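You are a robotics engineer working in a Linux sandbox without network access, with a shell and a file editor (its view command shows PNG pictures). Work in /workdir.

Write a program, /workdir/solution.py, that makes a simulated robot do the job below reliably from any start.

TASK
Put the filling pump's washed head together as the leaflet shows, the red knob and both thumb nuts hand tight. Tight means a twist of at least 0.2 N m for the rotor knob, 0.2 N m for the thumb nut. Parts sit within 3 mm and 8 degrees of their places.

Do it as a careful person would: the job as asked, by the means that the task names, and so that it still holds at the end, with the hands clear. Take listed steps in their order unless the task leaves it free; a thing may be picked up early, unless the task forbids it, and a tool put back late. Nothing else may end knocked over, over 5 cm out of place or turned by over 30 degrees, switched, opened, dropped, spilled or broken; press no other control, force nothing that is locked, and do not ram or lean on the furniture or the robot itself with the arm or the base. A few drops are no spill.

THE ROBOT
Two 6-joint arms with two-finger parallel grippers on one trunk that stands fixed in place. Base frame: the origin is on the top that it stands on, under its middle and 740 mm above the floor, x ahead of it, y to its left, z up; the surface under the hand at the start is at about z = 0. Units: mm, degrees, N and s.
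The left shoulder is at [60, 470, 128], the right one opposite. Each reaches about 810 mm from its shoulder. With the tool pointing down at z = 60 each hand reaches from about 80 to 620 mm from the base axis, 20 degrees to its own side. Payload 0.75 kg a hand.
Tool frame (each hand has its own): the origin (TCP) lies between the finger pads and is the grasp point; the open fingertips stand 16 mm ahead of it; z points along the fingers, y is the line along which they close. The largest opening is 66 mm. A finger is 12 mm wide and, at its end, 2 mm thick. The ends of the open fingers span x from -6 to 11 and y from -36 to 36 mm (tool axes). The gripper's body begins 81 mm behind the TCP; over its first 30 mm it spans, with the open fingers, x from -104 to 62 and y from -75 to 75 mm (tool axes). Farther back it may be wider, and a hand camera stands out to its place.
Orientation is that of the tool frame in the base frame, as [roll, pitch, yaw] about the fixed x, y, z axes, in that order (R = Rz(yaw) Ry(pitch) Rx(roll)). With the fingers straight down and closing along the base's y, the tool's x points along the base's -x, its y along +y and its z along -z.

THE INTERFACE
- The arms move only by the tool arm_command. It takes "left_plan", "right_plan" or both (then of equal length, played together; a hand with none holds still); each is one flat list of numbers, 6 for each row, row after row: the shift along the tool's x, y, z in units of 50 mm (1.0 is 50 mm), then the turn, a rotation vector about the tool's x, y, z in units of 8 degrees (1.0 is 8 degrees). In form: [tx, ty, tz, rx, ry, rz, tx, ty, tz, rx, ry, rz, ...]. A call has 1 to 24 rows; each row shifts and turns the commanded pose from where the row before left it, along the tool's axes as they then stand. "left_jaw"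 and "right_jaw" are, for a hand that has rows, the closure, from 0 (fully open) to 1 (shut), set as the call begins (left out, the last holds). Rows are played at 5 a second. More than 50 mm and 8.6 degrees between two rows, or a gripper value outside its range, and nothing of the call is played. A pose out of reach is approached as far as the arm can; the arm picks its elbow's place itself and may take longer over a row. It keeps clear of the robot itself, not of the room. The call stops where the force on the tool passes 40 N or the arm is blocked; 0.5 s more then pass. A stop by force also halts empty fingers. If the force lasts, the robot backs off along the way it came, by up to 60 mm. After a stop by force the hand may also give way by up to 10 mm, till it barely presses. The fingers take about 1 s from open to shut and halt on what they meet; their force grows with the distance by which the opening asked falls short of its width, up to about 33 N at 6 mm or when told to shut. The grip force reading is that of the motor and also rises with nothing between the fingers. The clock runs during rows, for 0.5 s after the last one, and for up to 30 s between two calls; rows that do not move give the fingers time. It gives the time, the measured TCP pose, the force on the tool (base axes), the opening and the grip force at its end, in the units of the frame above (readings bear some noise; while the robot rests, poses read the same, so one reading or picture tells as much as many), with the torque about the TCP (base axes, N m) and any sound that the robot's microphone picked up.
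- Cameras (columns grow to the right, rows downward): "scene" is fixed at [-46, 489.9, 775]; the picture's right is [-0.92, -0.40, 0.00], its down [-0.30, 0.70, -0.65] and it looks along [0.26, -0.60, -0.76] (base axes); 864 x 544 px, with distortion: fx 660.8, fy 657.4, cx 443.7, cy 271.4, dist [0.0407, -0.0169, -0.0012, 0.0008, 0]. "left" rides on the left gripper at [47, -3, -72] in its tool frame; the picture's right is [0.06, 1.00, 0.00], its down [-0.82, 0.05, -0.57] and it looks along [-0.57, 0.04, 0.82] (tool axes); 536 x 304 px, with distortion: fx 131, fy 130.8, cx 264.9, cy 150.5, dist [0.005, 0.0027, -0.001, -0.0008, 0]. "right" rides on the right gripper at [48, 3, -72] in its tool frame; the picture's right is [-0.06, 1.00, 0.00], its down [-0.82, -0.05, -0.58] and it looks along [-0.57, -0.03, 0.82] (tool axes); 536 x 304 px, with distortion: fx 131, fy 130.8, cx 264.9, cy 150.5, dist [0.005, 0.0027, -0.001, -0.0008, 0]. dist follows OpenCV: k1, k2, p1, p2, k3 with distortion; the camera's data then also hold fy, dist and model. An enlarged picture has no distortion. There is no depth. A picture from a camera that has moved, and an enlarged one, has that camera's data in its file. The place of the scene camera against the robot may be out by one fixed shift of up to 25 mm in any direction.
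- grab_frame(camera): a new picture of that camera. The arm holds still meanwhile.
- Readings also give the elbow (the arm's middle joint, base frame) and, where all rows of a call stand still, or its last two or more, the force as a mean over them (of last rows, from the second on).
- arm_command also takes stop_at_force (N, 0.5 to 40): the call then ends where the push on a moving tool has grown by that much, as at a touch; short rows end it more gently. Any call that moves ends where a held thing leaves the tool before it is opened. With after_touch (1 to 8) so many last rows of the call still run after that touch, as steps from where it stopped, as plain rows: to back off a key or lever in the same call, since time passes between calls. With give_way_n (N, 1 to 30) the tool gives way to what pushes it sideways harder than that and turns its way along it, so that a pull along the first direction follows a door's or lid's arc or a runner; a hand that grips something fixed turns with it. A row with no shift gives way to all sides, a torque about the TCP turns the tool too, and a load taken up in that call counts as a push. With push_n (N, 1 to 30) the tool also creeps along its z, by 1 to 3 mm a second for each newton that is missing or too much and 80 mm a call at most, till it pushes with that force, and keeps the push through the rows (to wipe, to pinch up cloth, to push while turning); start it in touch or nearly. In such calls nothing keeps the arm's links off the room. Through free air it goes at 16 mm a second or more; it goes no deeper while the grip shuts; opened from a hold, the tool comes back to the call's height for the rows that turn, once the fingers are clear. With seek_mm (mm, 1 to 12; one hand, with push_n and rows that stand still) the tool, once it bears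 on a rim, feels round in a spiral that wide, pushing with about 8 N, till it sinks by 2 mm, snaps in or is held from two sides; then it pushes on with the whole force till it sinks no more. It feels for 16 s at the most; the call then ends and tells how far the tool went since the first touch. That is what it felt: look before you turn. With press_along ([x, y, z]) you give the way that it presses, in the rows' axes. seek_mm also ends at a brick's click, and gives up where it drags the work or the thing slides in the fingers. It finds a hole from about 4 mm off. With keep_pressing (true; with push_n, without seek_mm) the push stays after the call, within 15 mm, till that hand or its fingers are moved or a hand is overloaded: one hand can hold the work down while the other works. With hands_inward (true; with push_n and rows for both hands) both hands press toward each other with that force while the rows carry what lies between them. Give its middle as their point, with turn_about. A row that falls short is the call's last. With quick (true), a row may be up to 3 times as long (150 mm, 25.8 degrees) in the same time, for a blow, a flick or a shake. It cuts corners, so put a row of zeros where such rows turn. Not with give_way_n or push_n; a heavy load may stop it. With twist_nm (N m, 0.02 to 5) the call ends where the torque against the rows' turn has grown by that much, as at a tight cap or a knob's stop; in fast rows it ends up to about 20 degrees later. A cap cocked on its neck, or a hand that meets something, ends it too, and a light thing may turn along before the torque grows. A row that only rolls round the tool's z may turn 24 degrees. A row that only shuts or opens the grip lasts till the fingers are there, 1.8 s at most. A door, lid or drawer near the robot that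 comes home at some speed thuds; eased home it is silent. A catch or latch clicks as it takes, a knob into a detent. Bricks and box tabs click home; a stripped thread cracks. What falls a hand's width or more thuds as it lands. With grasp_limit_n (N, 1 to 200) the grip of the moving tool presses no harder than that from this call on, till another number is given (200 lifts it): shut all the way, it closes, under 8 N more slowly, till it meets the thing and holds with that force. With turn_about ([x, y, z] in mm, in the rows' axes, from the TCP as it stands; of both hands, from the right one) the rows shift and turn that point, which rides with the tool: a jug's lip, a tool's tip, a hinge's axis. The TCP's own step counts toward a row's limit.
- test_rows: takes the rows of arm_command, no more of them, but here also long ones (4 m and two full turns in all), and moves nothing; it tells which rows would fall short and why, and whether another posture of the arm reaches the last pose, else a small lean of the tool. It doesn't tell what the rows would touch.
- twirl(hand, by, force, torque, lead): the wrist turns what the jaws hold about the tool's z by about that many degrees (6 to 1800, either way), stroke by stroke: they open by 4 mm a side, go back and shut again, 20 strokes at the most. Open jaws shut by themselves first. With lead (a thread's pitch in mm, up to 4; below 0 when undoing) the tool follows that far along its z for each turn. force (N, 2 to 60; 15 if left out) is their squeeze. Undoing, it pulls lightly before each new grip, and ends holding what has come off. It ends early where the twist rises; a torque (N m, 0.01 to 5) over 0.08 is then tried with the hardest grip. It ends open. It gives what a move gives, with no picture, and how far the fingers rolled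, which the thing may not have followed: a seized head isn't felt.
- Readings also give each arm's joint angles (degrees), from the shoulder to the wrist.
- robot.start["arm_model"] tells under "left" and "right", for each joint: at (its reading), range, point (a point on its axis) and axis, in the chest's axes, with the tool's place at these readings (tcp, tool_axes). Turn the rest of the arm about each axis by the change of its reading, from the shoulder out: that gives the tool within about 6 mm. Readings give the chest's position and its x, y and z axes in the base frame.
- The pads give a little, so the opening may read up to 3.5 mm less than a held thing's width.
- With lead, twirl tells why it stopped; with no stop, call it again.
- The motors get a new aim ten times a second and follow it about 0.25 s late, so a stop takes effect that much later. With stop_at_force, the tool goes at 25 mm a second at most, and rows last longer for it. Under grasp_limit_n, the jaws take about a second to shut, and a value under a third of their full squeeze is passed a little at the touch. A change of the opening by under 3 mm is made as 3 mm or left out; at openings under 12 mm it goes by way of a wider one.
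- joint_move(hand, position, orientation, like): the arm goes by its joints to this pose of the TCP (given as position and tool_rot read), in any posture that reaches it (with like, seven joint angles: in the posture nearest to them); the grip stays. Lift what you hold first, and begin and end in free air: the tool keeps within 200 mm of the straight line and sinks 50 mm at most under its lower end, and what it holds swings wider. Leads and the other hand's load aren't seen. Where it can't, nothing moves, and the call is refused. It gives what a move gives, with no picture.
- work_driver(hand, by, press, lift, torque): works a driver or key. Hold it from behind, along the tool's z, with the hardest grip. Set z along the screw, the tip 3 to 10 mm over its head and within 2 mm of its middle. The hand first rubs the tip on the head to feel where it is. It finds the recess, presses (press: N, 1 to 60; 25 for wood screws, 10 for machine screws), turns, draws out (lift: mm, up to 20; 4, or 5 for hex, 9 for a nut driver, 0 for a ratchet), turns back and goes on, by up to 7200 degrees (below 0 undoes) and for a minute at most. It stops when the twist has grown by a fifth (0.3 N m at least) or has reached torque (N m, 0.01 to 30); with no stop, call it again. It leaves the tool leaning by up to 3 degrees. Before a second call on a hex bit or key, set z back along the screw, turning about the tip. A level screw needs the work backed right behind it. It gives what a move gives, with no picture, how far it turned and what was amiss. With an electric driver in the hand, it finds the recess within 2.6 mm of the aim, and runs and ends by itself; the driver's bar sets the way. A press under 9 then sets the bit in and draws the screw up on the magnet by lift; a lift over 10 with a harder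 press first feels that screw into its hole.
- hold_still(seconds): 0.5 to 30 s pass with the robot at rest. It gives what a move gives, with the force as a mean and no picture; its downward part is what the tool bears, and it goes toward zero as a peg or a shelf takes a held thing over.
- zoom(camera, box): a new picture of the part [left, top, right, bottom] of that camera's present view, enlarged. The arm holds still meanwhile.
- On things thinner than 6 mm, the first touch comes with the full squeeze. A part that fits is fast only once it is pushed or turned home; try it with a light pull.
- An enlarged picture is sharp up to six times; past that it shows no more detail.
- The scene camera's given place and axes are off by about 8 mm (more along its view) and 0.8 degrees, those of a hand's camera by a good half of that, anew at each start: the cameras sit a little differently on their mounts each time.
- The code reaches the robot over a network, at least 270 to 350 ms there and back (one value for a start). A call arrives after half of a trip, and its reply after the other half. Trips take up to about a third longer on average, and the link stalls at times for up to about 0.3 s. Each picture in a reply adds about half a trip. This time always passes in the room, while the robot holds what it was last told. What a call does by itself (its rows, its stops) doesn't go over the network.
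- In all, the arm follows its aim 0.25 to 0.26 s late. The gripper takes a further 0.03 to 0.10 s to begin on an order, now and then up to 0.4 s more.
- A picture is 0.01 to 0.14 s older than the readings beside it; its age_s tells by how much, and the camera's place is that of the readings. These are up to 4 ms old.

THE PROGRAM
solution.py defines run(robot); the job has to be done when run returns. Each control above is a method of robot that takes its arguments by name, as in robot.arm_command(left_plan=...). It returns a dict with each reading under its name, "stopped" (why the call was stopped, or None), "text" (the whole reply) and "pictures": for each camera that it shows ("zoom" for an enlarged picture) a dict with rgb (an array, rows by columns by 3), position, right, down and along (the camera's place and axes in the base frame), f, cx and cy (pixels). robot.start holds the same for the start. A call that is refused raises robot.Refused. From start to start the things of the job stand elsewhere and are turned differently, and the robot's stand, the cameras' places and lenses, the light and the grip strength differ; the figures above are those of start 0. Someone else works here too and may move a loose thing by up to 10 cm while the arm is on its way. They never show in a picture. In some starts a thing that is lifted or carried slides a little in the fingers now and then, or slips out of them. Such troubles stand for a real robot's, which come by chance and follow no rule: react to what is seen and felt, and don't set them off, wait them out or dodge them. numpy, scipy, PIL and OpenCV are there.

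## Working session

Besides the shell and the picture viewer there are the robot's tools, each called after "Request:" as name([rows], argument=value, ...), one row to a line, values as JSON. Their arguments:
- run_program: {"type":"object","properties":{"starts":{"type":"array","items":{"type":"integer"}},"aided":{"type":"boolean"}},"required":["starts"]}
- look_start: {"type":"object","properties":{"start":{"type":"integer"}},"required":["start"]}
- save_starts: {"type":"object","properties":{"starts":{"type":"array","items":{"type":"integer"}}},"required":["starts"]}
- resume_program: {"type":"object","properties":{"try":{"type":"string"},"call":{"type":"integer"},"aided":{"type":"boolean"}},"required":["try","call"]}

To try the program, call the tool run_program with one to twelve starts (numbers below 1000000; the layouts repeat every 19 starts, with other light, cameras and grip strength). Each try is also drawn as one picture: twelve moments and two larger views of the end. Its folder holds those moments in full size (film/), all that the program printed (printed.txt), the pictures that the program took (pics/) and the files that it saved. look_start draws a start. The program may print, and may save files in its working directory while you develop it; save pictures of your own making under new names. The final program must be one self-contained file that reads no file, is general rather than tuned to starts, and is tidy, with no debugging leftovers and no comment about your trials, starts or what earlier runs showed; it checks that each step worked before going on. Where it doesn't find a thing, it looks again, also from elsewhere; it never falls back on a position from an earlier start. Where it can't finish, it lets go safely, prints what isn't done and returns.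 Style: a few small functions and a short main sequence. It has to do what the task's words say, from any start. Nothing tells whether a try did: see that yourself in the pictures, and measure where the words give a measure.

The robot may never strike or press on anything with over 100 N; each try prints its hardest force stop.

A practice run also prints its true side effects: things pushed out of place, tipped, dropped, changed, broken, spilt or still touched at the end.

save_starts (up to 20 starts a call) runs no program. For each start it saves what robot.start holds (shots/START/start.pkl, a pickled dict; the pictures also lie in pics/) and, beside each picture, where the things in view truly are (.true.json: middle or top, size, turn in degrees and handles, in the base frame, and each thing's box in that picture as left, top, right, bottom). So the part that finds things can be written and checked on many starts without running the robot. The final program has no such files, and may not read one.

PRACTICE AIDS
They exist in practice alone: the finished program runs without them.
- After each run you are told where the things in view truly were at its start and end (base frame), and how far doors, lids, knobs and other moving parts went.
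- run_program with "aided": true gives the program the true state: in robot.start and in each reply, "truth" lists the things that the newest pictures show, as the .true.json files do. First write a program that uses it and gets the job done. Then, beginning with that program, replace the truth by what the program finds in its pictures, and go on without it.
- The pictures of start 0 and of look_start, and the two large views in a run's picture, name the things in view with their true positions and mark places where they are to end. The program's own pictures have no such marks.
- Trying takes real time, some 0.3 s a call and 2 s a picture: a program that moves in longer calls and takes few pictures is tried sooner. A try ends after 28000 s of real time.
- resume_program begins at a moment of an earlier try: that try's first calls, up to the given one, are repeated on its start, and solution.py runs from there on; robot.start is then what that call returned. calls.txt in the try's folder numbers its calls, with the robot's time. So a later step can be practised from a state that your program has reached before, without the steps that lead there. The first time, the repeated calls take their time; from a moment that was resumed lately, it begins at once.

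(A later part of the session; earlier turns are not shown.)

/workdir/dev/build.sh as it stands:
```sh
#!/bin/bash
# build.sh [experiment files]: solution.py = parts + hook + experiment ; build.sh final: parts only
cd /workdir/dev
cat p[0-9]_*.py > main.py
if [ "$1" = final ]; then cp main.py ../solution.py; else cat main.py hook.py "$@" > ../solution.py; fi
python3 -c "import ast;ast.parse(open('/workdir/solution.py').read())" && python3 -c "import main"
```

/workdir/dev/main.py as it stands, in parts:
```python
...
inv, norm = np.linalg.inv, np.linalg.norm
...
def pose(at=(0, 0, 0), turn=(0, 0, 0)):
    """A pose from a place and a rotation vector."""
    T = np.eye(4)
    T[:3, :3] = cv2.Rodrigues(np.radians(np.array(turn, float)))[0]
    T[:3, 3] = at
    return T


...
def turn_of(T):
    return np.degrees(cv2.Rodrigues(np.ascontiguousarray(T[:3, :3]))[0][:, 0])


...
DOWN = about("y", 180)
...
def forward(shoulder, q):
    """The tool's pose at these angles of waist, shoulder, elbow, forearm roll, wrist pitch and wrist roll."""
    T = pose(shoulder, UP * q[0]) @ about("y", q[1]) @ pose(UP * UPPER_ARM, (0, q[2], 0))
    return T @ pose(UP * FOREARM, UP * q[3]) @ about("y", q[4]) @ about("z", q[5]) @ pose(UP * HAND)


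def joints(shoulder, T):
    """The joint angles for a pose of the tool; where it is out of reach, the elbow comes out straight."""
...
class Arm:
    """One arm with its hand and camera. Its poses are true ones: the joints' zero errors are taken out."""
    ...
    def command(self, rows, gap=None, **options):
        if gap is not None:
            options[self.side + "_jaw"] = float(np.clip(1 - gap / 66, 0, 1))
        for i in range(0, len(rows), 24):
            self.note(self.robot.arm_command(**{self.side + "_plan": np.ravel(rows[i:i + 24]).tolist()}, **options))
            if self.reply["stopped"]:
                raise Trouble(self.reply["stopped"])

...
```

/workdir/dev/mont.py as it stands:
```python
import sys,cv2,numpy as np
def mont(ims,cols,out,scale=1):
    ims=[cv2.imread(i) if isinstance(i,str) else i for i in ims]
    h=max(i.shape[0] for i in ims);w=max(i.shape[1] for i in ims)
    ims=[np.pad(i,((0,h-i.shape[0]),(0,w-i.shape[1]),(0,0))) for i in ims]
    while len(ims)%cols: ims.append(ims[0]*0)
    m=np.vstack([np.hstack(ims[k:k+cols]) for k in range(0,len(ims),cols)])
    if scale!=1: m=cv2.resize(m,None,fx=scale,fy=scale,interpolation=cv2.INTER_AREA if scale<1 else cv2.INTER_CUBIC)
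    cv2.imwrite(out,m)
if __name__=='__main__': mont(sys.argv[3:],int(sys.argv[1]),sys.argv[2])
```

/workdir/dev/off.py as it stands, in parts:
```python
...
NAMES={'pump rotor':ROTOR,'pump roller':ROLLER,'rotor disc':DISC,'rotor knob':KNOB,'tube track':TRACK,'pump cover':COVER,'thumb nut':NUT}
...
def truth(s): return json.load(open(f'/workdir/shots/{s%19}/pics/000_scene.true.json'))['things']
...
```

Request:
run_program(starts=[0,3], aided=true)

```text
start 0: the program ran to its end; ended at 135 s after 46 calls; force stops 0; side effects: none; picture: runs/009_start0/film.png
truly, at the start (base frame, mm): filling pump middle [224.0, -56.0, 62.0], turned -94.0 degrees; pump rotor middle [340.0, 197.0, 24.0], turned 84.0 degrees; pump roller middle [100.0, 205.0, 8.0], turned 92.0 degrees; pump roller middle [211.0, 192.0, 16.0], turned -113.0 degrees; pump roller middle [102.0, 125.0, 8.0], turned 98.0 degrees; pump roller middle [135.0, 90.0, 16.0], turned -170.0 degrees; rotor disc middle [332.0, 88.0, 10.0], turned 81.0 degrees; tube track middle [305.0, -282.0, 29.0], turned 176.0 degrees; pump cover middle [118.0, -265.0, 18.0], turned 144.0 degrees; rotor knob middle [211.0, 123.0, 16.0], turned -180.0 degrees; thumb nut middle [208.0, 269.0, 8.0], turned 119.0 degrees; thumb nut middle [265.0, 132.0, 13.0], turned 81.0 degrees; rotor parts board middle [225.0, 165.0, 8.0], turned -90.0 degrees; filling pump leaflet middle [521.0, -120.0, 133.0], turned -92.0 degrees; teal t-shirt middle [493.0, 378.0, 44.0], its own corners (two of the hem, then the upper outer ends) [[587.0, 386.0, 4.0], [482.0, 359.0, 2.0], [573.0, 507.0, 12.0], [562.0, 318.0, 1.0]], the middle of its top edge [383.0, 410.0, 5.0], 12% lying open; track parts board middle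 [235.0, -265.0, 3.0], turned -90.0 degrees
truly, at the end (base frame, mm): filling pump middle [224.0, -56.0, 62.0], turned -94.0 degrees; pump rotor middle [378.0, 161.0, 20.0], turned 77.0 degrees; pump roller middle [100.0, 205.0, 8.0], turned 92.0 degrees; pump roller middle [211.0, 192.0, 16.0], turned -113.0 degrees; pump roller middle [102.0, 125.0, 8.0], turned 98.0 degrees; pump roller middle [135.0, 90.0, 16.0], turned -170.0 degrees; rotor disc middle [332.0, 88.0, 10.0], turned 81.0 degrees; tube track middle [305.0, -282.0, 29.0], turned 176.0 degrees; pump cover middle [118.0, -265.0, 18.0], turned 144.0 degrees; rotor knob middle [211.0, 123.0, 16.0], turned -180.0 degrees; thumb nut middle [208.0, 269.0, 8.0], turned 119.0 degrees; thumb nut middle [265.0, 132.0, 13.0], turned 81.0 degrees; rotor parts board middle [225.0, 165.0, 8.0], turned -90.0 degrees; teal t-shirt middle [493.0, 378.0, 44.0], its own corners (two of the hem, then the upper outer ends) [[587.0, 386.0, 4.0], [482.0, 359.0, 2.0], [573.0, 507.0, 12.0], [562.0, 318.0, 1.0]], the middle of its top edge [383.0, 410.0, 5.0], 12% lying open; track parts board middle [235.0, -265.0, 3.0], turned -90.0 degrees; green t-shirt middle [482.0, -494.0, 46.0], its own corners (two of the hem, then the upper outer ends) [[383.0, -451.0, 2.0], [415.0, -469.0, 1.0], [385.0, -533.0, 30.0], [385.0, -519.0, 4.0]], the middle of its top edge [540.0, -515.0, 79.0], 12% lying open
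CRASH Trouble("the rotor isn't where it was")

start 3: the program ran to its end; ended at 443 s after 229 calls; force stops 0; side effects: pump plate is still touched; picture: runs/009_start3/film.png
truly, at the start (base frame, mm): filling pump middle [230.0, -52.0, 62.0], turned -94.0 degrees; pump rotor middle [273.0, 255.0, 26.0], turned 83.0 degrees; pump roller middle [135.0, 247.0, 16.0], turned -14.0 degrees; pump roller middle [199.0, 226.0, 16.0], turned 123.0 degrees; pump roller middle [165.0, 142.0, 16.0], turned -90.0 degrees; pump roller middle [127.0, 138.0, 16.0], turned -169.0 degrees; rotor disc middle [335.0, 153.0, 10.0], turned -113.0 degrees; tube track middle [298.0, -361.0, 29.0], turned -60.0 degrees; pump cover middle [162.0, -218.0, 19.0], turned -4.0 degrees; rotor knob middle [159.0, 79.0, 16.0], turned 140.0 degrees; thumb nut middle [217.0, 165.0, 13.0], turned -90.0 degrees; thumb nut middle [214.0, 93.0, 13.0], turned 85.0 degrees; filling pump leaflet middle [496.0, 24.0, 133.0], turned -92.0 degrees; rotor parts board middle [225.0, 165.0, 8.0], turned -90.0 degrees; teal t-shirt middle [493.0, 377.0, 44.0], its own corners (two of the hem, then the upper outer ends) [[587.0, 386.0, 4.0], [483.0, 358.0, 2.0], [574.0, 506.0, 12.0], [562.0, 318.0, 1.0]], the middle of its top edge [383.0, 410.0, 5.0], 12% lying open; track parts board middle [235.0, -265.0, 3.0], turned -90.0 degrees
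truly, at the end (base frame, mm): filling pump middle [230.0, -52.0, 62.0], turned -94.0 degrees; pump rotor middle [230.0, -52.0, 84.0], turned 85.0 degrees; pump roller middle [211.0, -51.0, 86.0], turned -156.0 degrees; pump roller middle [228.0, -70.0, 86.0], turned 88.0 degrees; pump roller middle [231.0, -34.0, 86.0], turned -111.0 degrees; pump roller middle [248.0, -53.0, 86.0], turned -115.0 degrees; rotor disc middle [229.0, -52.0, 102.0], turned -95.0 degrees; tube track middle [298.0, -361.0, 29.0], turned -60.0 degrees; pump cover middle [162.0, -218.0, 19.0], turned -4.0 degrees; rotor knob middle [159.0, 81.0, 16.0], turned 140.0 degrees; thumb nut middle [218.0, 166.0, 13.0], turned -90.0 degrees; thumb nut middle [214.0, 94.0, 13.0], turned 85.0 degrees; track parts board middle [235.0, -265.0, 3.0], turned -90.0 degrees; rotor parts board middle [226.0, 166.0, 8.0], turned -90.0 degrees; green t-shirt middle [481.0, -494.0, 46.0], its own corners (two of the hem, then the upper outer ends) [[383.0, -451.0, 2.0], [415.0, -470.0, 1.0], [385.0, -534.0, 30.0], [385.0, -519.0, 4.0]], the middle of its top edge [540.0, -515.0, 79.0], 12% lying open; filling pump leaflet middle [515.0, 24.0, 133.0], turned -95.0 degrees
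CRASH Trouble('stopped in row 2 (left hand): it sank and bears again, or is held from two sides; the commanded pose is now the measured one')
```

```bash
cd /workdir; sed -n '/===== rotor/,/CHECKPOINT 1/p' runs/009_start3/log.txt | sed 's/arm_c //; s/left_plan=/L/; s/right_plan=/R/; s/left_jaw/jaw/' | cut -c1-150
```

```text
===== rotor
  #44 130.3 L21 jaw=0.03 | [270.1, 258.5, 51.4] F [1.4, 0.2, 4.2] M [0.15, 0.18, 0.06] g 66.0 0.0  
    v21 ROTOR 0.73 at [271.3 253.8  26.9] tilt 0.3 yaw 82.9
  #46 136.8 L24 jaw=0.03 | [277.1, 259.6, 180.0] F [-6.1, 6.2, -4.6] M [-0.11, -0.14, -0.01] g 66.0 0.0  
  #47 138.6 L5 jaw=0.03 | [272.4, 258.5, 53.1] F [2.0, -0.7, 4.0] M [0.09, 0.14, 0.02] g 66.0 0.1  
    v22 ROTOR 0.79 at [271.3 253.6  26.8] tilt 0.2 yaw 82.9
  #49 145.1 L24 jaw=0.03 | [276.4, 256.3, 178.0] F [-2.6, 2.4, -2.5] M [-0.05, 0.05, 0.03] g 66.0 0.1  
  #50 146.9 L5 jaw=0.03 | [276.2, 256.2, 53.4] F [1.4, -0.4, 4.5] M [0.13, 0.18, 0.05] g 66.0 0.1  
    v23 ROTOR 0.72 at [271.2 253.9  26.7] tilt 0.3 yaw 82.8
  #52 153.3 L24 jaw=0.03 | [276.3, 259.0, 177.9] F [5.4, -6.2, 2.5] M [0.26, 0.27, 0.01] g 66.0 0.0  
  #53 155.3 L6 jaw=0.03 | [275.9, 260.3, 51.6] F [1.4, -0.9, 4.3] M [0.12, 0.21, -0.01] g 66.0 0.1  
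    v24 ROTOR 0.78 at [271.3 253.7  26.9] tilt 0.2 yaw 82.9
plan left 0 0.2 True truth [([273.0, 255.0, 26.0], 0, 83.0)]
  #55 157.2 L2 jaw=0.03 | [275.9, 260.9, 28.6] F [2.0, -0.7, 4.7] M [0.24, 0.14, -0.05] g 66.0 0.0  
  #56 158.2 L1 | [274.8, 260.5, 21.6] F [0.7, 0.4, 11.4] M [0.05, 0.07, -0.02] g 65.3 0.1  
  #57 159.2 L1 | [274.8, 260.2, 21.7] F [2.5, -3.5, -4.0] M [0.19, 0.09, -0.02] g 66.0 0.1  
  #58 160.2 L1 | [274.9, 260.1, 22.2] F [3.7, -5.1, -5.9] M [-0.12, -0.04, 0.04] g 66.0 0.1  
  #59 162.2 L5 jaw=1.0 | [275.3, 260.2, 22.7] F [5.0, -5.0, -0.5] M [0.11, 0.2, 0.03] g 53.2 22.8  
  #60 163.4 L2 | [273.6, 261.4, 60.9] F [0.2, -0.3, -7.9] M [-0.23, -0.14, 0.03] g 53.2 22.8  
    v25 ROTOR 0.74 at [269.  255.8  65.4] tilt 0.2 yaw 82.9
    held [ 0.2 -0.   1.7] turn [-0.   0.2  0.2]
  #62 167.0 L12 | [239.4, -44.8, 183.6] F [-2.8, 10.5, -3.5] M [-0.33, -0.06, -0.03] g 53.2 23.0  
    v26 ROTOR 0.74 at [231.8 -49.4 190.3] tilt 0.5 yaw 85.8
    v26 Group 0.59 at [225.  -52.8  94.2] tilt 0.1 yaw -94.0
    held [0.2 0.  1.7] turn [-0.   0.2  0.2]
    pump [0.7 0.  0.9] turn [-0.   0.1 -0.4]
  #64 169.0 L3 | [231.7, -45.9, 117.8] F [8.7, -27.4, 1.9] M [0.26, 0.09, -0.04] g 53.2 23.2  
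  #65 170.0 L1 | [232.3, -45.6, 127.2] F [1.5, -5.6, -5.9] M [-0.07, 0.08, 0.02] g 53.2 23.3  
  #66 171.0 L1 | [233.1, -47.1, 130.5] F [-2.1, 7.5, -7.1] M [-0.29, -0.09, 0.03] g 53.2 22.7  
  #67 172.0 L1 | [233.2, -47.4, 142.3] F [-6.4, 19.1, -7.4] M [-0.31, -0.13, 0.03] g 53.2 22.6  
  #68 173.0 L1 | [232.0, -49.0, 138.1] F [2.0, -5.0, 3.7] M [0.31, 0.03, 0.04] g 53.2 23.1  
    v27 ROTOR 0.74 at [224.  -53.4 144.7] tilt 1.6 yaw 85.8
    v27 Group 0.71 at [224.8 -52.8  94.4] tilt 0.3 yaw -93.6
    held [ 0.4 -0.   1.7] turn [ 0.1 -0.9  0.2]
    pump [ 0.5 -0.5  1.2] turn [-0.2  0.3 -0. ]
  #70 174.5 L1 | [232.6, -48.1, 132.7] F [-7.2, 22.1, -6.8] M [-0.33, -0.03, -0.04] g 53.2 23.4  
    above [ 0.2  0.3 54.5] turn [ 0.1  0.2 -0.1]
  #71 175.6 L1 | [234.4, -48.7, 130.6] F [5.0, -14.9, 3.3] M [0.28, 0.18, -0.02] g 53.2 22.5  
    at 45 [-0.3 -1.7 52.4] turn [-0.4  0.2 -0.1]
  #72 196.2 L2 push_n=8 seek_mm=4 press_along=[np.float64(0.02012457281446235), np.float64(0.005086118430214323), np.float64(0.999784543273374)] | [23
    sought [-1.7 -0.4 -2.6] turn [-0.3  1.2 -0.7]
truth [([230.0, -52.0, 84.0], 0, 87.0)]
  #73 199.0 L5 jaw=0.09 | [232.6, -49.0, 78.0] F [-5.6, 16.9, -2.7] M [-0.3, -0.02, -0.02] g 60.3 0.1  
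  #74 200.6 L4 | [241.0, -49.0, 131.4] F [-7.5, 21.5, -5.5] M [-0.3, -0.01, -0.02] g 60.3 0.0  
    v28 ROTOR 0.73 at [224.6 -53.1  85.2] tilt 0.2 yaw 86.6
    seen 0.73 [-0.3  0.1  0.4] turn [-0.1  0.   0.3]
truth [([230.0, -52.0, 84.0], 0, 87.0)]
CHECKPOINT 0 call 75 t 200.6
===== roller
  #76 207.1 L24 jaw=0.59 | [234.5, 151.4, 205.1] F [6.8, -11.3, 3.5] M [0.34, 0.12, 0.0] g 27.3 0.1  
  #77 210.2 L11 jaw=0.59 | [200.0, 229.7, 53.4] F [1.1, -2.7, 4.6] M [0.26, 0.19, -0.02] g 27.3 0.1  
    v29 ROLLER 0.72 at [197.4 225.8  17. ] tilt 0.1 yaw -0.0
  #79 216.2 L22 jaw=0.59 | [200.8, 230.5, 55.4] F [1.0, -0.5, 4.1] M [0.1, 0.15, 0.02] g 27.3 0.1  
    v30 ROLLER 0.78 at [197.3 226.2  16.5] tilt 0.7 yaw 0.3
  #81 221.9 L21 jaw=0.59 | [198.0, 226.6, 51.7] F [0.9, -1.5, 4.5] M [0.19, 0.09, -0.04] g 27.3 0.1  
    v31 ROLLER 0.68 at [197.3 226.   16.9] tilt 0.3 yaw 0.3
  #83 227.7 L21 jaw=0.59 | [203.3, 229.3, 52.2] F [1.6, -0.3, 3.9] M [0.13, 0.14, 0.05] g 27.3 0.0  
    v32 ROLLER 0.75 at [197.6 226.2  16.6] tilt 0.7 yaw 0.3
plan left 10 2.3 True truth [([135.0, 247.0, 16.0], 0, -14.0), ([199.0, 226.0, 16.0], 0, 123.0), ([165.0, 142.0, 16.0], 0, -90.0), ([127.0, 138.0, 16.
  #85 229.4 L2 jaw=0.59 | [200.6, 230.1, 30.3] F [1.6, -1.0, 4.5] M [0.22, 0.08, 0.0] g 27.3 0.0  
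  #86 230.4 L1 | [200.1, 230.5, 22.2] F [1.5, -1.1, 4.7] M [0.28, 0.17, 0.07] g 27.3 0.1  
  #87 231.4 L1 | [199.4, 229.9, 22.6] F [2.0, -2.3, -6.7] M [-0.09, -0.12, -0.05] g 27.3 0.1  
  #88 232.4 L1 | [198.6, 227.8, 26.6] F [-0.4, 0.3, -8.4] M [-0.25, -0.19, -0.07] g 27.3 0.0  
  #89 234.6 L5 jaw=1.0 | [199.6, 226.9, 28.5] F [2.7, -3.4, 0.5] M [0.28, 0.2, 0.02] g 16.1 23.4  
  #90 235.8 L2 | [198.8, 228.0, 66.1] F [-0.5, 1.1, -7.7] M [-0.27, -0.14, 0.01] g 16.1 22.7  
    v33 ROLLER 0.61 at [195.3 225.6  54.6] tilt 1.2 yaw 0.0
    held [ 1.4  0.1 -1.4] turn [ 0.7 -1.1 -0.3]
  #92 239.5 L12 | [234.2, -67.9, 139.0] F [2.4, -7.9, 4.3] M [0.24, -0.01, 0.01] g 16.1 23.5  
    v34 ROLLER 0.81 at [227.1 -70.6 129.1] tilt 0.5 yaw -33.2
    v34 Group 0.69 at [224.4 -52.7  94.1] tilt 0.2 yaw -93.5
    held [ 1.5  0.3 -1.6] turn [ 0.8 -1.2 -0.2]
    pump [ 0.5 -0.4  0.8] turn [0.1 0.2 0.1]
  #94 241.1 L1 | [231.4, -67.5, 121.1] F [5.6, -13.5, 4.1] M [0.27, 0.03, 0.03] g 16.1 23.3  
  #95 242.1 L1 | [230.3, -67.4, 119.1] F [5.8, -15.4, -0.5] M [0.21, 0.15, 0.01] g 16.1 23.0  
  #96 243.1 L1 | [230.0, -67.2, 122.7] F [0.6, -1.3, -5.8] M [-0.28, -0.15, 0.03] g 16.1 22.8  
  #97 244.1 L1 | [228.6, -68.7, 126.2] F [0.9, -1.9, -5.5] M [0.29, 0.0, -0.03] g 16.1 23.0  
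  #98 245.1 L1 | [229.8, -69.3, 130.3] F [6.0, -15.0, -0.3] M [-0.35, -0.03, 0.03] g 16.1 23.1  
    v35 ROLLER 0.76 at [222.9 -72.4 121.2] tilt 0.4 yaw -33.6
    v35 Group 0.70 at [224.4 -52.   94.6] tilt 0.2 yaw -93.7
    held [ 1.6  0.2 -1.9] turn [ 0.5 -1.2 -0.2]
    pump [-0.2 -0.5  1.3] turn [ 0.1  0.2 -0. ]
  #100 246.6 L1 | [229.8, -66.6, 125.7] F [2.3, -7.1, 4.4] M [0.28, 0.15, 0.02] g 16.1 22.9  
    above [-0.5  0.2 29.9] turn [-0.1  0.1  0.1]
  #101 247.6 L1 | [230.1, -67.3, 118.2] F [1.2, -5.0, 5.3] M [0.22, 0.19, 0.02] g 16.1 22.9  
    at 21 [ 0.3 -0.2 22.4] turn [-0.1 -0.3  0.1]
  #102 248.6 L1 | [229.9, -67.4, 109.4] F [1.7, -4.8, 4.6] M [0.26, 0.01, -0.04] g 16.1 23.1  
    at 14 [ 0.4 -0.5 13.6] turn [-0.2 -0.4  0.1]
  #103 249.6 L1 | [229.3, -67.7, 100.5] F [1.3, -3.4, 5.4] M [0.31, 0.01, -0.01] g 16.1 22.9  
    at 7 [-0.  -1.2  4.7] turn [-0.2 -0.1 -0.2]
  #104 250.6 L1 | [229.4, -67.7, 95.6] F [2.2, -8.2, 11.2] M [0.45, 0.07, 0.02] g 16.1 22.6  
    at 0 [ 0.  -1.1 -0.2] turn [-0.2  0.  -0.2]
truth [([135.0, 247.0, 16.0], 0, -14.0), ([228.0, -70.0, 86.0], 1, 89.0), ([165.0, 142.0, 16.0], 0, -90.0), ([127.0, 138.0, 16.0], 0, -169.0)]
  #105 253.4 L5 jaw=0.65 | [229.8, -67.8, 95.7] F [-0.4, 0.0, 1.0] M [0.11, 0.14, -0.01] g 23.1 0.0  
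  #106 255.2 L5 | [229.3, -65.8, 138.5] F [-2.1, 6.2, -5.8] M [-0.32, 0.0, -0.01] g 23.1 0.1  
    v36 ROLLER 0.69 at [223.  -70.4  87.1] tilt 0.8 yaw -33.6
    seen 0.69 [-0.3  0.1  0.4] turn [ 0.6 -0.2  0. ]
truth [([135.0, 247.0, 16.0], 0, -14.0), ([228.0, -70.0, 86.0], 0, 90.0), ([165.0, 142.0, 16.0], 0, -90.0), ([127.0, 138.0, 16.0], 0, -169.0)]
CHECKPOINT 1 call 107 t 255.2
```

```bash
cd /workdir; sed -n '/CHECKPOINT 1/,$p' runs/009_start3/log.txt | grep -E "=====|held|pump |above|at [0-9]+ |seen|plan [lr]|STOP" | cut -c1-260 | awk '{printf "%s;", $0} /seen|plan [lr]/{print ""}' | sed 's/  */ /g; s/turn//g'; echo; sed -n '/===== disc/,$p' runs/009_start3/log.txt | grep "^  #" | cut -c1-130 | sed 's/arm_c //; s/left_plan=/L/' | head -12
```

```text
===== roller;plan right 10 1.7 True truth [([135.0, 247.0, 16.0], 0, -14.0), ([228.0, -70.0, 86.0], 0, 90.0), ([165.0, 142.0, 16.0], 0, -90.0), ([127.0, 138.0, 16.0], 0, -169.0)];
 held [-3.6 0.2 3.8]  [ 0.6 -0.4 -0. ]; held [-3.8 0.2 4.3]  [ 0.4 -0.6 -0. ]; pump [-1.7 -0.7 0.7]  [-0.3 0.2 -0.3]; held [-3.8 0.2 4.3]  [ 0.5 -0.5 -0. ]; pump [-1.7 -1. 0.8]  [-0.5 0.2 -0.3]; above [ 0.2 1. 31.9]  [ 0.4 -0.3 -0.2]; at 21 [-0.9 0.1 22.4]  [ 0.3 -0.3 0.3]; at 14 [-0.7 -1. 12. ]  [-0.3 0.4 -0.2]; at 7 [-0.1 -0.1 5.5]  [-0.1 0.4 -0.4]; at 0 [-0.2 -0.3 1. ]  [ 0.1 -0. 0.2]; seen 0.73 [ 0.1 -0. 1. ]  [-0.5 -0.2 0. ];
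===== roller;plan left 10 1.6 True truth [([136.0, 249.0, 16.0], 0, -14.0), ([228.0, -70.0, 86.0], 0, 89.0), ([166.0, 145.0, 16.0], 0, -90.0), ([248.0, -53.0, 86.0], 0, -115.0)];
 held [ 2.2 -0. 1.3]  [ 0.2 -1.2 0. ]; held [2.1 0.1 1.3]  [ 0. -1.4 0. ]; pump [0.1 0.4 0.7]  [ 0.4 0.1 -0. ]; held [2.2 0. 1.1]  [ 0.1 -1.8 -0. ]; pump [0.1 0.3 0.9]  [0.3 0.1 0. ]; above [ 0.2 0.2 30.9]  [-0.1 0. 0.2]; at 21 [ 0.8 -0.6 23. ]  [-0.6 -0.4 0.1]; at 14 [ 0.2 -0.2 13.4]  [-0.2 -0. 0.1]; at 7 [ 0.5 -0.4 6.3]  [-0.2 -0. 0.2]; at 0 [-0.1 -0. 0.3]  [-0.3 -0.1 -0.1]; seen 0.78 [-0.4 0.2 1. ]  [-0.3 -0.2 -0.5];
===== roller;plan left 10 0.7 True truth [([136.0, 249.0, 16.0], 0, -14.0), ([228.0, -70.0, 86.0], 0, 90.0), ([231.0, -33.0, 86.0], 0, -109.0), ([248.0, -52.0, 86.0], 0, -113.0)];
 held [-0.5 -0. 0.9]  [ 0.1 0.2 -0.1]; held [ 0.7 0.1 -0.7]  [-0. -1.4 -0.1]; pump [0.6 0.1 1.2]  [ 0.1 -0.1 0.1]; held [ 0.6 0.1 -0.6]  [-0.2 -1.1 -0.1]; pump [0.5 0.2 1.3]  [ 0. -0.1 0.1]; above [ 0.4 -0.2 30.1]  [-0.2 0.1 0. ]; at 21 [ 1. 0.9 22.9]  [ 0.1 -0.2 -0. ]; at 14 [-0.1 -0.3 12.9]  [-0.1 -0. -0. ]; at 7 [-0.7 -0.3 4.8]  [-0.3 0.3 -0.1]; at 0 [ 0.5 -0.1 -0.9]  [ 0.1 -0.1 -0. ]; seen 0.68 [0.2 0.3 0.7]  [-0. 0.1 0. ];
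===== disc;plan left 0 0.3 True truth [([336.0, 154.0, 10.0], 11, -113.0)];
 held [ 0.2 -0.1 1.6]  [-0.3 0. -0.6]; held [0.3 0. 1.4]  [-0.1 0.1 -0.7]; pump [0.2 0.2 1.3]  [ 0.3 0.4 -0.1]; held [0.6 0. 1.6]  [-0. -1.3 -0.4]; pump [0.1 0.2 1.1]  [ 0.1 0.5 -0. ]; above [-0.5 0.5 18.6]  [0.2 0.1 0.1]; at 12 [-0.2 -0.7 16.3]  [-0.3 -0. 0.2]; #229 443.0 arm_c left_plan=2 push_n=8 seek_mm=4 press_along=[np.float64(0.027129385613972087), np.float64(-0.0004912221621960277), np.float64(0.9996318097864813)] | [231.3, -48.9, 105.5] F [-5.5, 17.4, -4.4] M [-0.33, -0.07, -0.01] g 52.8 22.7 STOP stopped i; if final: re place(cell,plan.arm,kind,held,plan);<run_path>.Trouble: stopped in row 2 (left hand): it sank and bears again, or is held from two sides; the commanded pose is now the measured one;
  #203 402.4 L24 left_jaw=0.03 | [342.3, 148.6, 180.6] F [13.3, -12.1, 3.1] M [0.26, 0.17, -0.08] g 63.4 0.1  
  #204 404.2 L5 left_jaw=0.03 | [344.0, 155.0, 45.9] F [0.8, -0.8, 4.9] M [0.21, -0.01, -0.04] g 63.4 0.0  
  #206 408.2 L12 left_jaw=0.03 | [343.4, 158.4, 50.3] F [0.7, -1.8, 4.3] M [0.21, 0.16, -0.05] g 63.4 0.1  
  #208 410.3 L2 left_jaw=0.03 | [340.6, 158.3, 27.8] F [2.1, -1.0, 3.2] M [0.27, 0.13, -0.04] g 63.4 0.1  
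  #209 411.4 L1 | [340.1, 158.2, 19.9] F [1.2, -2.6, 3.4] M [0.18, 0.24, -0.02] g 63.4 0.0  
  #210 412.4 L1 | [340.3, 158.6, 19.4] F [-8.6, 7.3, 1.1] M [-0.32, -0.24, 0.09] g 63.4 0.0  
  #211 413.4 L1 | [340.6, 158.4, 19.6] F [-5.4, 5.0, -3.3] M [-0.19, -0.2, 0.06] g 63.4 0.0  
  #212 415.4 L5 left_jaw=1.0 | [341.3, 158.1, 20.1] F [3.1, -2.8, -0.4] M [0.13, 0.27, 0.03] g 52.8 23.3  
  #213 416.6 L2 | [341.8, 158.0, 56.0] F [0.2, 0.7, -7.0] M [-0.25, -0.16, 0.05] g 52.8 23.2  
  #215 419.9 L10 | [238.5, -45.4, 181.7] F [-3.4, 7.6, -2.3] M [-0.36, -0.04, -0.03] g 52.8 22.8  
  #217 422.2 L3 | [235.2, -45.8, 128.8] F [8.8, -23.1, 7.0] M [0.18, 0.07, -0.01] g 52.8 22.5  
  #218 423.2 L1 | [234.9, -45.5, 128.9] F [-3.4, 11.1, 1.2] M [-0.35, -0.1, 0.04] g 52.8 22.7  
```

```bash
cd /workdir; grep -E "^  #(62|72|215|229) " runs/009_start3/log.txt | sed 's/press_along=[^|]*//' | cut -c1-700; grep -E "^ *(62|72) " runs/009_start3/calls.txt | cut -c1-300; cd dev; python3 - <<'EOF'
from off import *
for s in range(19):
    T=truth(s); l=[t for t in T if 'leaflet' in t['name']]
    far=max((t['centre'][0],t['centre'][1],t['name'][-5:]) for t in T if t['name'] in NAMES); p=[t for t in T if t['name']=='filling pump'][0]
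    print(s,[(x['centre'][:2],x['yaw']) for x in l],far,p['centre'][:2],end=' || ' if s%2==0 else '\n')
EOF
```

```text
  #62 167.0 arm_c left_plan=12 | [239.4, -44.8, 183.6] F [-2.8, 10.5, -3.5] M [-0.33, -0.06, -0.03] g 53.2 23.0  
  #72 196.2 arm_c left_plan=2 push_n=8 seek_mm=4 | [232.9, -49.2, 75.5] F [-8.7, 23.9, 6.8] M [-0.16, 0.02, -0.06] g 53.2 22.9  the left tool went since the first touch: [-0.7, -1.1, -3.1]
  #215 419.9 arm_c left_plan=10 | [238.5, -45.4, 181.7] F [-3.4, 7.6, -2.3] M [-0.36, -0.04, -0.03] g 52.8 22.8  
  #229 443.0 arm_c left_plan=2 push_n=8 seek_mm=4 | [231.3, -48.9, 105.5] F [-5.5, 17.4, -4.4] M [-0.33, -0.07, -0.01] g 52.8 22.7 STOP stopped in row 2 (left hand): it sank and bears again, or is held from two sides; the commanded pose is now the measured one the left tool went since the first touch: [-1.1, -0.3, -4.5] / stopped in row 2 (left hand): it sank and bears again, or is held from two sides; the commanded pose is now the measured one
62 167.0 s arm_command
72 196.2 s arm_command
0 [([521.0, -120.0], -92.0)] (340.0, 197.0, 'rotor') [224.0, -56.0] || 1 [] (304.0, -165.0, 'track') [171.0, 41.0]
2 [] (323.0, 237.0, 'rotor') [221.0, -60.0] || 3 [([496.0, 24.0], -92.0)] (335.0, 153.0, ' disc') [230.0, -52.0]
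4 [([518.0, -13.0], -92.0)] (349.0, 213.0, 'oller') [225.0, -50.0] || 5 [([492.0, -118.0], -91.0)] (329.0, 119.0, ' disc') [225.0, -50.0]
6 [] (327.0, 226.0, 'oller') [225.0, 0.0] || 7 [([513.0, -87.0], -94.0)] (340.0, 211.0, 'oller') [225.0, -50.0]
8 [] (404.0, 291.0, 'rotor') [340.0, 4.0] || 9 [] (308.0, -327.0, 'track') [171.0, -37.0]
10 [([556.0, 23.0], -90.0)] (375.0, 80.0, ' disc') [275.0, -50.0] || 11 [([497.0, -27.0], -92.0)] (321.0, 162.0, 'b nut') [225.0, -50.0]
12 [([499.0, -73.0], -95.0)] (329.0, -230.0, 'track') [224.0, -51.0] || 13 [] (292.0, 240.0, 'rotor') [198.0, -44.0]
14 [] (341.0, 177.0, ' disc') [226.0, -55.0] || 15 [] (334.0, 228.0, 'rotor') [189.0, -55.0]
16 [] (321.0, 163.0, ' disc') [228.0, -45.0] || 17 [([592.0, -47.0], -89.0)] (398.0, -283.0, 'track') [352.0, -51.0]
18 [([501.0, 48.0], -86.0)] (304.0, -204.0, 'track') [183.0, 2.0] || 
```

View /workdir/runs/009_start3/film.png

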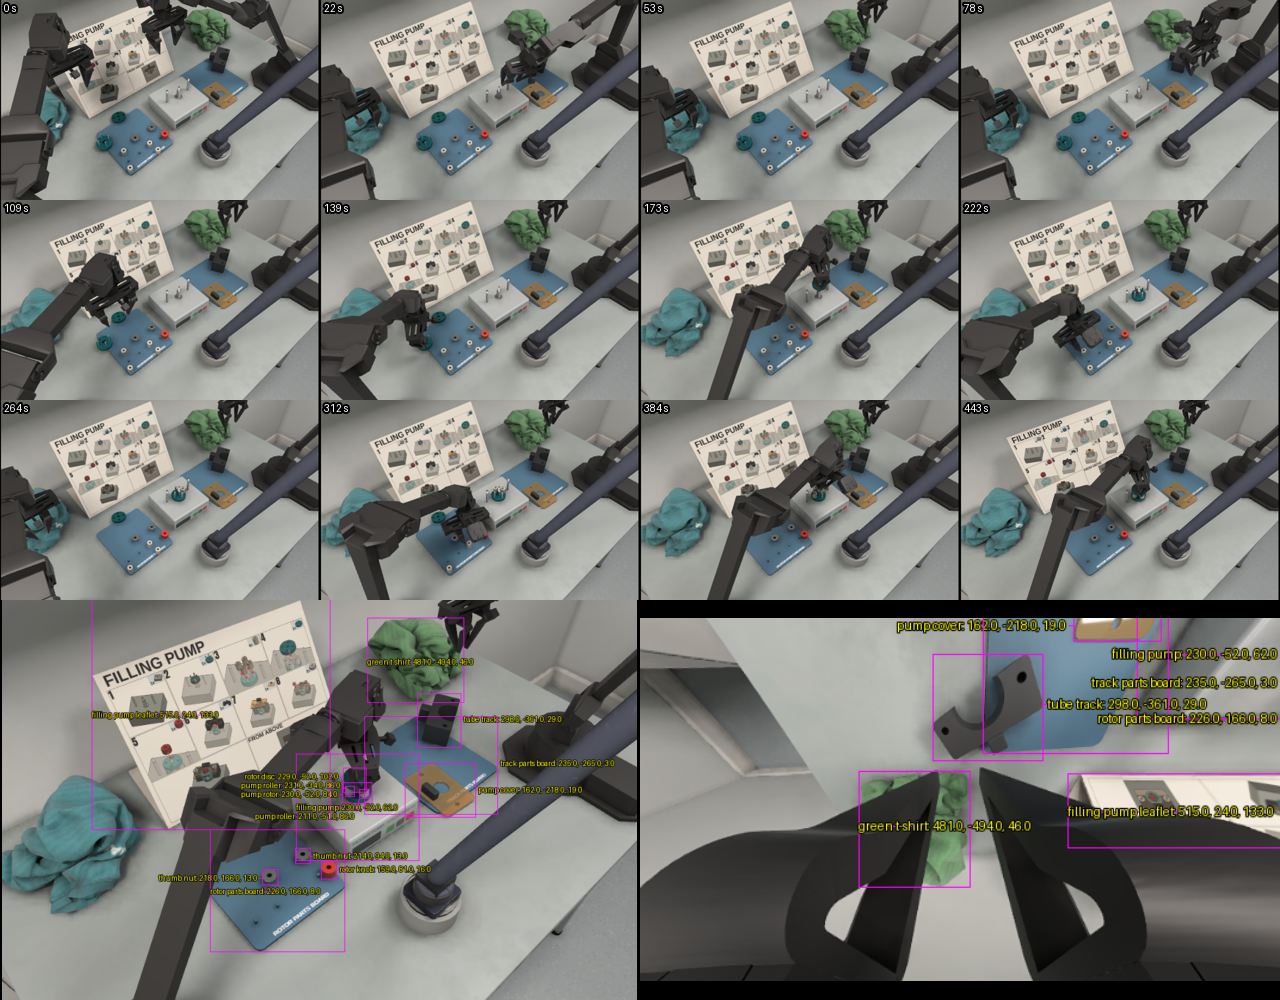

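```bash
cd /workdir/dev
cat > e6.py <<'EOF'
def experiment(robot):
    rng=np.random.default_rng(1); D=[]
    arms=[Arm(robot,'right'),Arm(robot,'left')]
    for a in arms: a.aim=None
    def go(a,T,n,lead=True,tag=''):
        q=a.reading; goal=joints(a.shoulder,T); goal[2]=max(goal[2],a.lim)
        if a.aim is None: a.aim=a.reading.copy()
        aims=np.linspace(q,goal,n+1)[1:]+a.stiction*np.clip((goal-q)/.1,-1,1)
        path=[forward(a.shoulder,x) for x in [a.aim,*aims]]
        rows=[np.r_[S[:3,3]/50,turn_of(S)/8] for S in inv(path[:-1])@path[1:]]
        a.command(rows); a.aim=aims[-1]; r1=a.reading.copy(); F=a.reply[a.side+'_contact_force']+a.reply[a.side+'_torque']; txt=a.reply['text']
        a.command(np.zeros((1,6)))
        D.append(dict(side=a.side,tag=tag,q0=q,goal=goal,aim=a.aim.copy(),r1=r1,r2=a.reading.copy(),F=F,n=n,txt=txt))
    for a in arms: a.lim=0; go(a,pose((300,400*a.sign,200))@DOWN,12)
    a=arms[1]
    for (x,y) in ((200,200),(230,-30)):
        go(a,pose((x,y,175))@DOWN,12); z=175
        for rep in range(2):
            for dz,n in ((-30,2 if rep else 5),(-6,1),(-5,1),(-5,2),(-3,1),(0,1),(0,1),(6,1),(6,1),(37,3)):
                z+=dz; d=rng.uniform(-1.5,1.5,2); go(a,pose((x+d[0],y+d[1],z))@DOWN,n,tag=f'{y} {dz}')
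    for lim in (16,12,8):
        a.lim=lim; go(a,pose((240,-80,185))@DOWN,3,tag=f'lim{lim}'); go(a,pose((230,-45,145))@DOWN,2,tag=f'back{lim}')
    _pk.dump(D,open('D.pkl','wb'))
EOF
./build.sh e6.py
```

```text
(no output)
```

Request:
run_program(starts=[3,6])

```text
start 3: the program ran to its end; ended at 105 s after 91 calls; force stops 0; side effects: none; picture: runs/010_start3/film.png
truly, at the start (base frame, mm): filling pump middle [230.0, -52.0, 62.0], turned -94.0 degrees; pump rotor middle [273.0, 255.0, 26.0], turned 83.0 degrees; pump roller middle [135.0, 247.0, 16.0], turned -14.0 degrees; pump roller middle [199.0, 226.0, 16.0], turned 123.0 degrees; pump roller middle [165.0, 142.0, 16.0], turned -90.0 degrees; pump roller middle [127.0, 138.0, 16.0], turned -169.0 degrees; rotor disc middle [335.0, 153.0, 10.0], turned -113.0 degrees; tube track middle [298.0, -361.0, 29.0], turned -60.0 degrees; pump cover middle [162.0, -218.0, 19.0], turned -4.0 degrees; rotor knob middle [159.0, 79.0, 16.0], turned 140.0 degrees; thumb nut middle [217.0, 165.0, 13.0], turned -90.0 degrees; thumb nut middle [214.0, 93.0, 13.0], turned 85.0 degrees; filling pump leaflet middle [496.0, 24.0, 133.0], turned -92.0 degrees; rotor parts board middle [225.0, 165.0, 8.0], turned -90.0 degrees; teal t-shirt middle [493.0, 377.0, 44.0], its own corners (two of the hem, then the upper outer ends) [[587.0, 386.0, 4.0], [483.0, 358.0, 2.0], [574.0, 506.0, 12.0], [562.0, 318.0, 1.0]], the middle of its top edge [383.0, 410.0, 5.0], 12% lying open; track parts board middle [235.0, -265.0, 3.0], turned -90.0 degrees
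truly, at the end (base frame, mm): filling pump middle [230.0, -52.0, 62.0], turned -94.0 degrees; pump rotor middle [273.0, 255.0, 26.0], turned 83.0 degrees; pump roller middle [135.0, 247.0, 16.0], turned -14.0 degrees; pump roller middle [199.0, 226.0, 16.0], turned 123.0 degrees; pump roller middle [165.0, 142.0, 16.0], turned -90.0 degrees; pump roller middle [127.0, 138.0, 16.0], turned -169.0 degrees; rotor disc middle [335.0, 153.0, 10.0], turned -113.0 degrees; tube track middle [298.0, -361.0, 29.0], turned -60.0 degrees; pump cover middle [162.0, -218.0, 19.0], turned -4.0 degrees; rotor knob middle [159.0, 79.0, 16.0], turned 140.0 degrees; thumb nut middle [217.0, 165.0, 13.0], turned -90.0 degrees; thumb nut middle [214.0, 93.0, 13.0], turned 85.0 degrees; rotor parts board middle [225.0, 165.0, 8.0], turned -90.0 degrees; track parts board middle [235.0, -265.0, 3.0], turned -90.0 degrees; green t-shirt middle [481.0, -494.0, 46.0], its own corners (two of the hem, then the upper outer ends) [[383.0, -451.0, 2.0], [415.0, -470.0, 1.0], [385.0, -534.0, 30.0], [385.0, -519.0, 4.0]], the middle of its top edge [540.0, -515.0, 79.0], 12% lying open; filling pump leaflet middle [496.0, 24.0, 133.0], turned -92.0 degrees
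CRASH Refused('row 1 steps farther than a row can; nothing moved')

start 6: the program ran to its end; ended at 108 s after 91 calls; force stops 0; side effects: none; picture: runs/010_start6/film.png
truly, at the start (base frame, mm): filling pump middle [225.0, 0.0, 62.0], turned -90.0 degrees; pump rotor middle [315.0, 303.0, 26.0], turned -53.0 degrees; pump roller middle [327.0, 226.0, 16.0], turned 126.0 degrees; pump roller middle [126.0, 247.0, 16.0], turned -90.0 degrees; pump roller middle [135.0, 320.0, 10.0], turned -180.0 degrees; pump roller middle [246.0, 254.0, 16.0], turned 46.0 degrees; rotor disc middle [297.0, 135.0, 11.0], turned 58.0 degrees; tube track middle [292.0, -166.0, 29.0], turned 98.0 degrees; pump cover middle [120.0, -204.0, 19.0], turned 90.0 degrees; rotor knob middle [93.0, 213.0, 12.0], turned 79.0 degrees; thumb nut middle [169.0, 266.0, 13.0], turned -43.0 degrees; thumb nut middle [193.0, 144.0, 13.0], turned -173.0 degrees; teal t-shirt middle [493.0, 427.0, 44.0], its own corners (two of the hem, then the upper outer ends) [[587.0, 436.0, 4.0], [483.0, 408.0, 2.0], [574.0, 556.0, 12.0], [562.0, 368.0, 1.0]], the middle of its top edge [383.0, 460.0, 5.0], 12% lying open; rotor parts board middle [225.0, 215.0, 8.0], turned -90.0 degrees; green t-shirt middle [481.0, -444.0, 46.0], its own corners (two of the hem, then the upper outer ends) [[383.0, -401.0, 2.0], [415.0, -420.0, 1.0], [385.0, -484.0, 30.0], [385.0, -469.0, 4.0]], the middle of its top edge [540.0, -465.0, 79.0], 12% lying open; track parts board middle [235.0, -215.0, 3.0], turned -90.0 degrees
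truly, at the end (base frame, mm): filling pump middle [225.0, 0.0, 62.0], turned -90.0 degrees; pump rotor middle [315.0, 303.0, 26.0], turned -53.0 degrees; pump roller middle [327.0, 226.0, 16.0], turned 126.0 degrees; pump roller middle [126.0, 247.0, 16.0], turned -90.0 degrees; pump roller middle [135.0, 320.0, 10.0], turned -180.0 degrees; pump roller middle [246.0, 254.0, 16.0], turned 46.0 degrees; rotor disc middle [297.0, 135.0, 11.0], turned 58.0 degrees; tube track middle [292.0, -166.0, 29.0], turned 98.0 degrees; pump cover middle [120.0, -204.0, 19.0], turned 90.0 degrees; rotor knob middle [93.0, 213.0, 12.0], turned 79.0 degrees; thumb nut middle [169.0, 266.0, 13.0], turned -43.0 degrees; thumb nut middle [193.0, 144.0, 13.0], turned -173.0 degrees; track parts board middle [235.0, -215.0, 3.0], turned -90.0 degrees; green t-shirt middle [481.0, -444.0, 46.0], its own corners (two of the hem, then the upper outer ends) [[383.0, -401.0, 2.0], [415.0, -420.0, 1.0], [385.0, -484.0, 30.0], [385.0, -469.0, 4.0]], the middle of its top edge [540.0, -465.0, 79.0], 12% lying open; rotor parts board middle [225.0, 215.0, 8.0], turned -90.0 degrees; filling pump leaflet middle [496.0, -91.0, 133.0], turned -95.0 degrees
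CRASH Refused('row 1 steps farther than a row can; nothing moved')
```

```bash
cd /workdir; grep "^  #" runs/010_start3/log.txt | tail -n 50 | awk '{print $1,$4,$6,$7,$8}' | sed 's/left_plan=//' | paste - - | head -30; tail -8 runs/010_start3/log.txt | cut -c1-150
```

```text
#41 1 [200.1, 202.6, 130.2]	#42 1 [200.0, 202.4, 131.5]
#43 1 [199.0, 203.0, 135.9]	#44 1 [198.5, 203.0, 137.2]
#45 3 [199.4, 200.4, 171.9]	#46 1 [199.3, 200.0, 172.5]
#47 12 [229.1, -30.7, 170.5]	#48 1 [229.1, -30.8, 170.5]
#49 5 [230.2, -29.5, 137.3]	#50 1 [230.2, -29.4, 137.4]
#51 1 [230.5, -29.9, 134.2]	#52 1 [230.4, -29.6, 133.8]
#53 1 [230.7, -29.9, 128.9]	#54 1 [230.7, -29.8, 128.8]
#55 2 [230.6, -28.7, 125.6]	#56 1 [230.6, -28.6, 125.6]
#57 1 [230.5, -28.6, 122.1]	#58 1 [230.4, -28.5, 122.0]
#59 1 [230.4, -28.5, 122.1]	#60 1 [230.4, -28.5, 122.3]
#61 1 [230.3, -28.5, 122.4]	#62 1 [230.3, -28.5, 122.5]
#63 1 [230.4, -31.0, 131.9]	#64 1 [230.4, -31.3, 132.3]
#65 1 [230.0, -29.1, 135.2]	#66 1 [230.0, -28.9, 135.7]
#67 3 [230.5, -31.7, 168.9]	#68 1 [230.8, -31.6, 169.3]
#69 2 [231.5, -31.2, 138.9]	#70 1 [231.5, -31.2, 139.1]
#71 1 [230.7, -29.3, 133.0]	#72 1 [230.7, -29.1, 133.0]
#73 1 [231.2, -30.5, 131.1]	#74 1 [231.3, -30.4, 131.2]
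#75 2 [229.6, -29.7, 124.0]	#76 1 [229.5, -29.4, 123.0]
#77 1 [229.5, -29.4, 120.4]	#78 1 [229.9, -29.2, 120.6]
#79 1 [229.9, -29.4, 121.9]	#80 1 [229.9, -29.6, 122.3]
#81 1 [230.8, -31.0, 123.6]	#82 1 [231.0, -31.1, 124.0]
#83 1 [231.0, -31.0, 131.8]	#84 1 [231.0, -31.1, 132.2]
#85 1 [230.1, -29.0, 132.6]	#86 1 [230.1, -28.8, 132.7]
#87 3 [231.1, -29.1, 168.3]	#88 1 [231.2, -29.2, 168.4]
#89 3 [223.5, -26.5, 97.7]	#90 1 [223.4, -26.4, 97.5]
    return self._answer()
           ~~~~~~~~~~~~^^
Refused: row 1 steps farther than a row can; nothing moved

real 136 cpu 1
```

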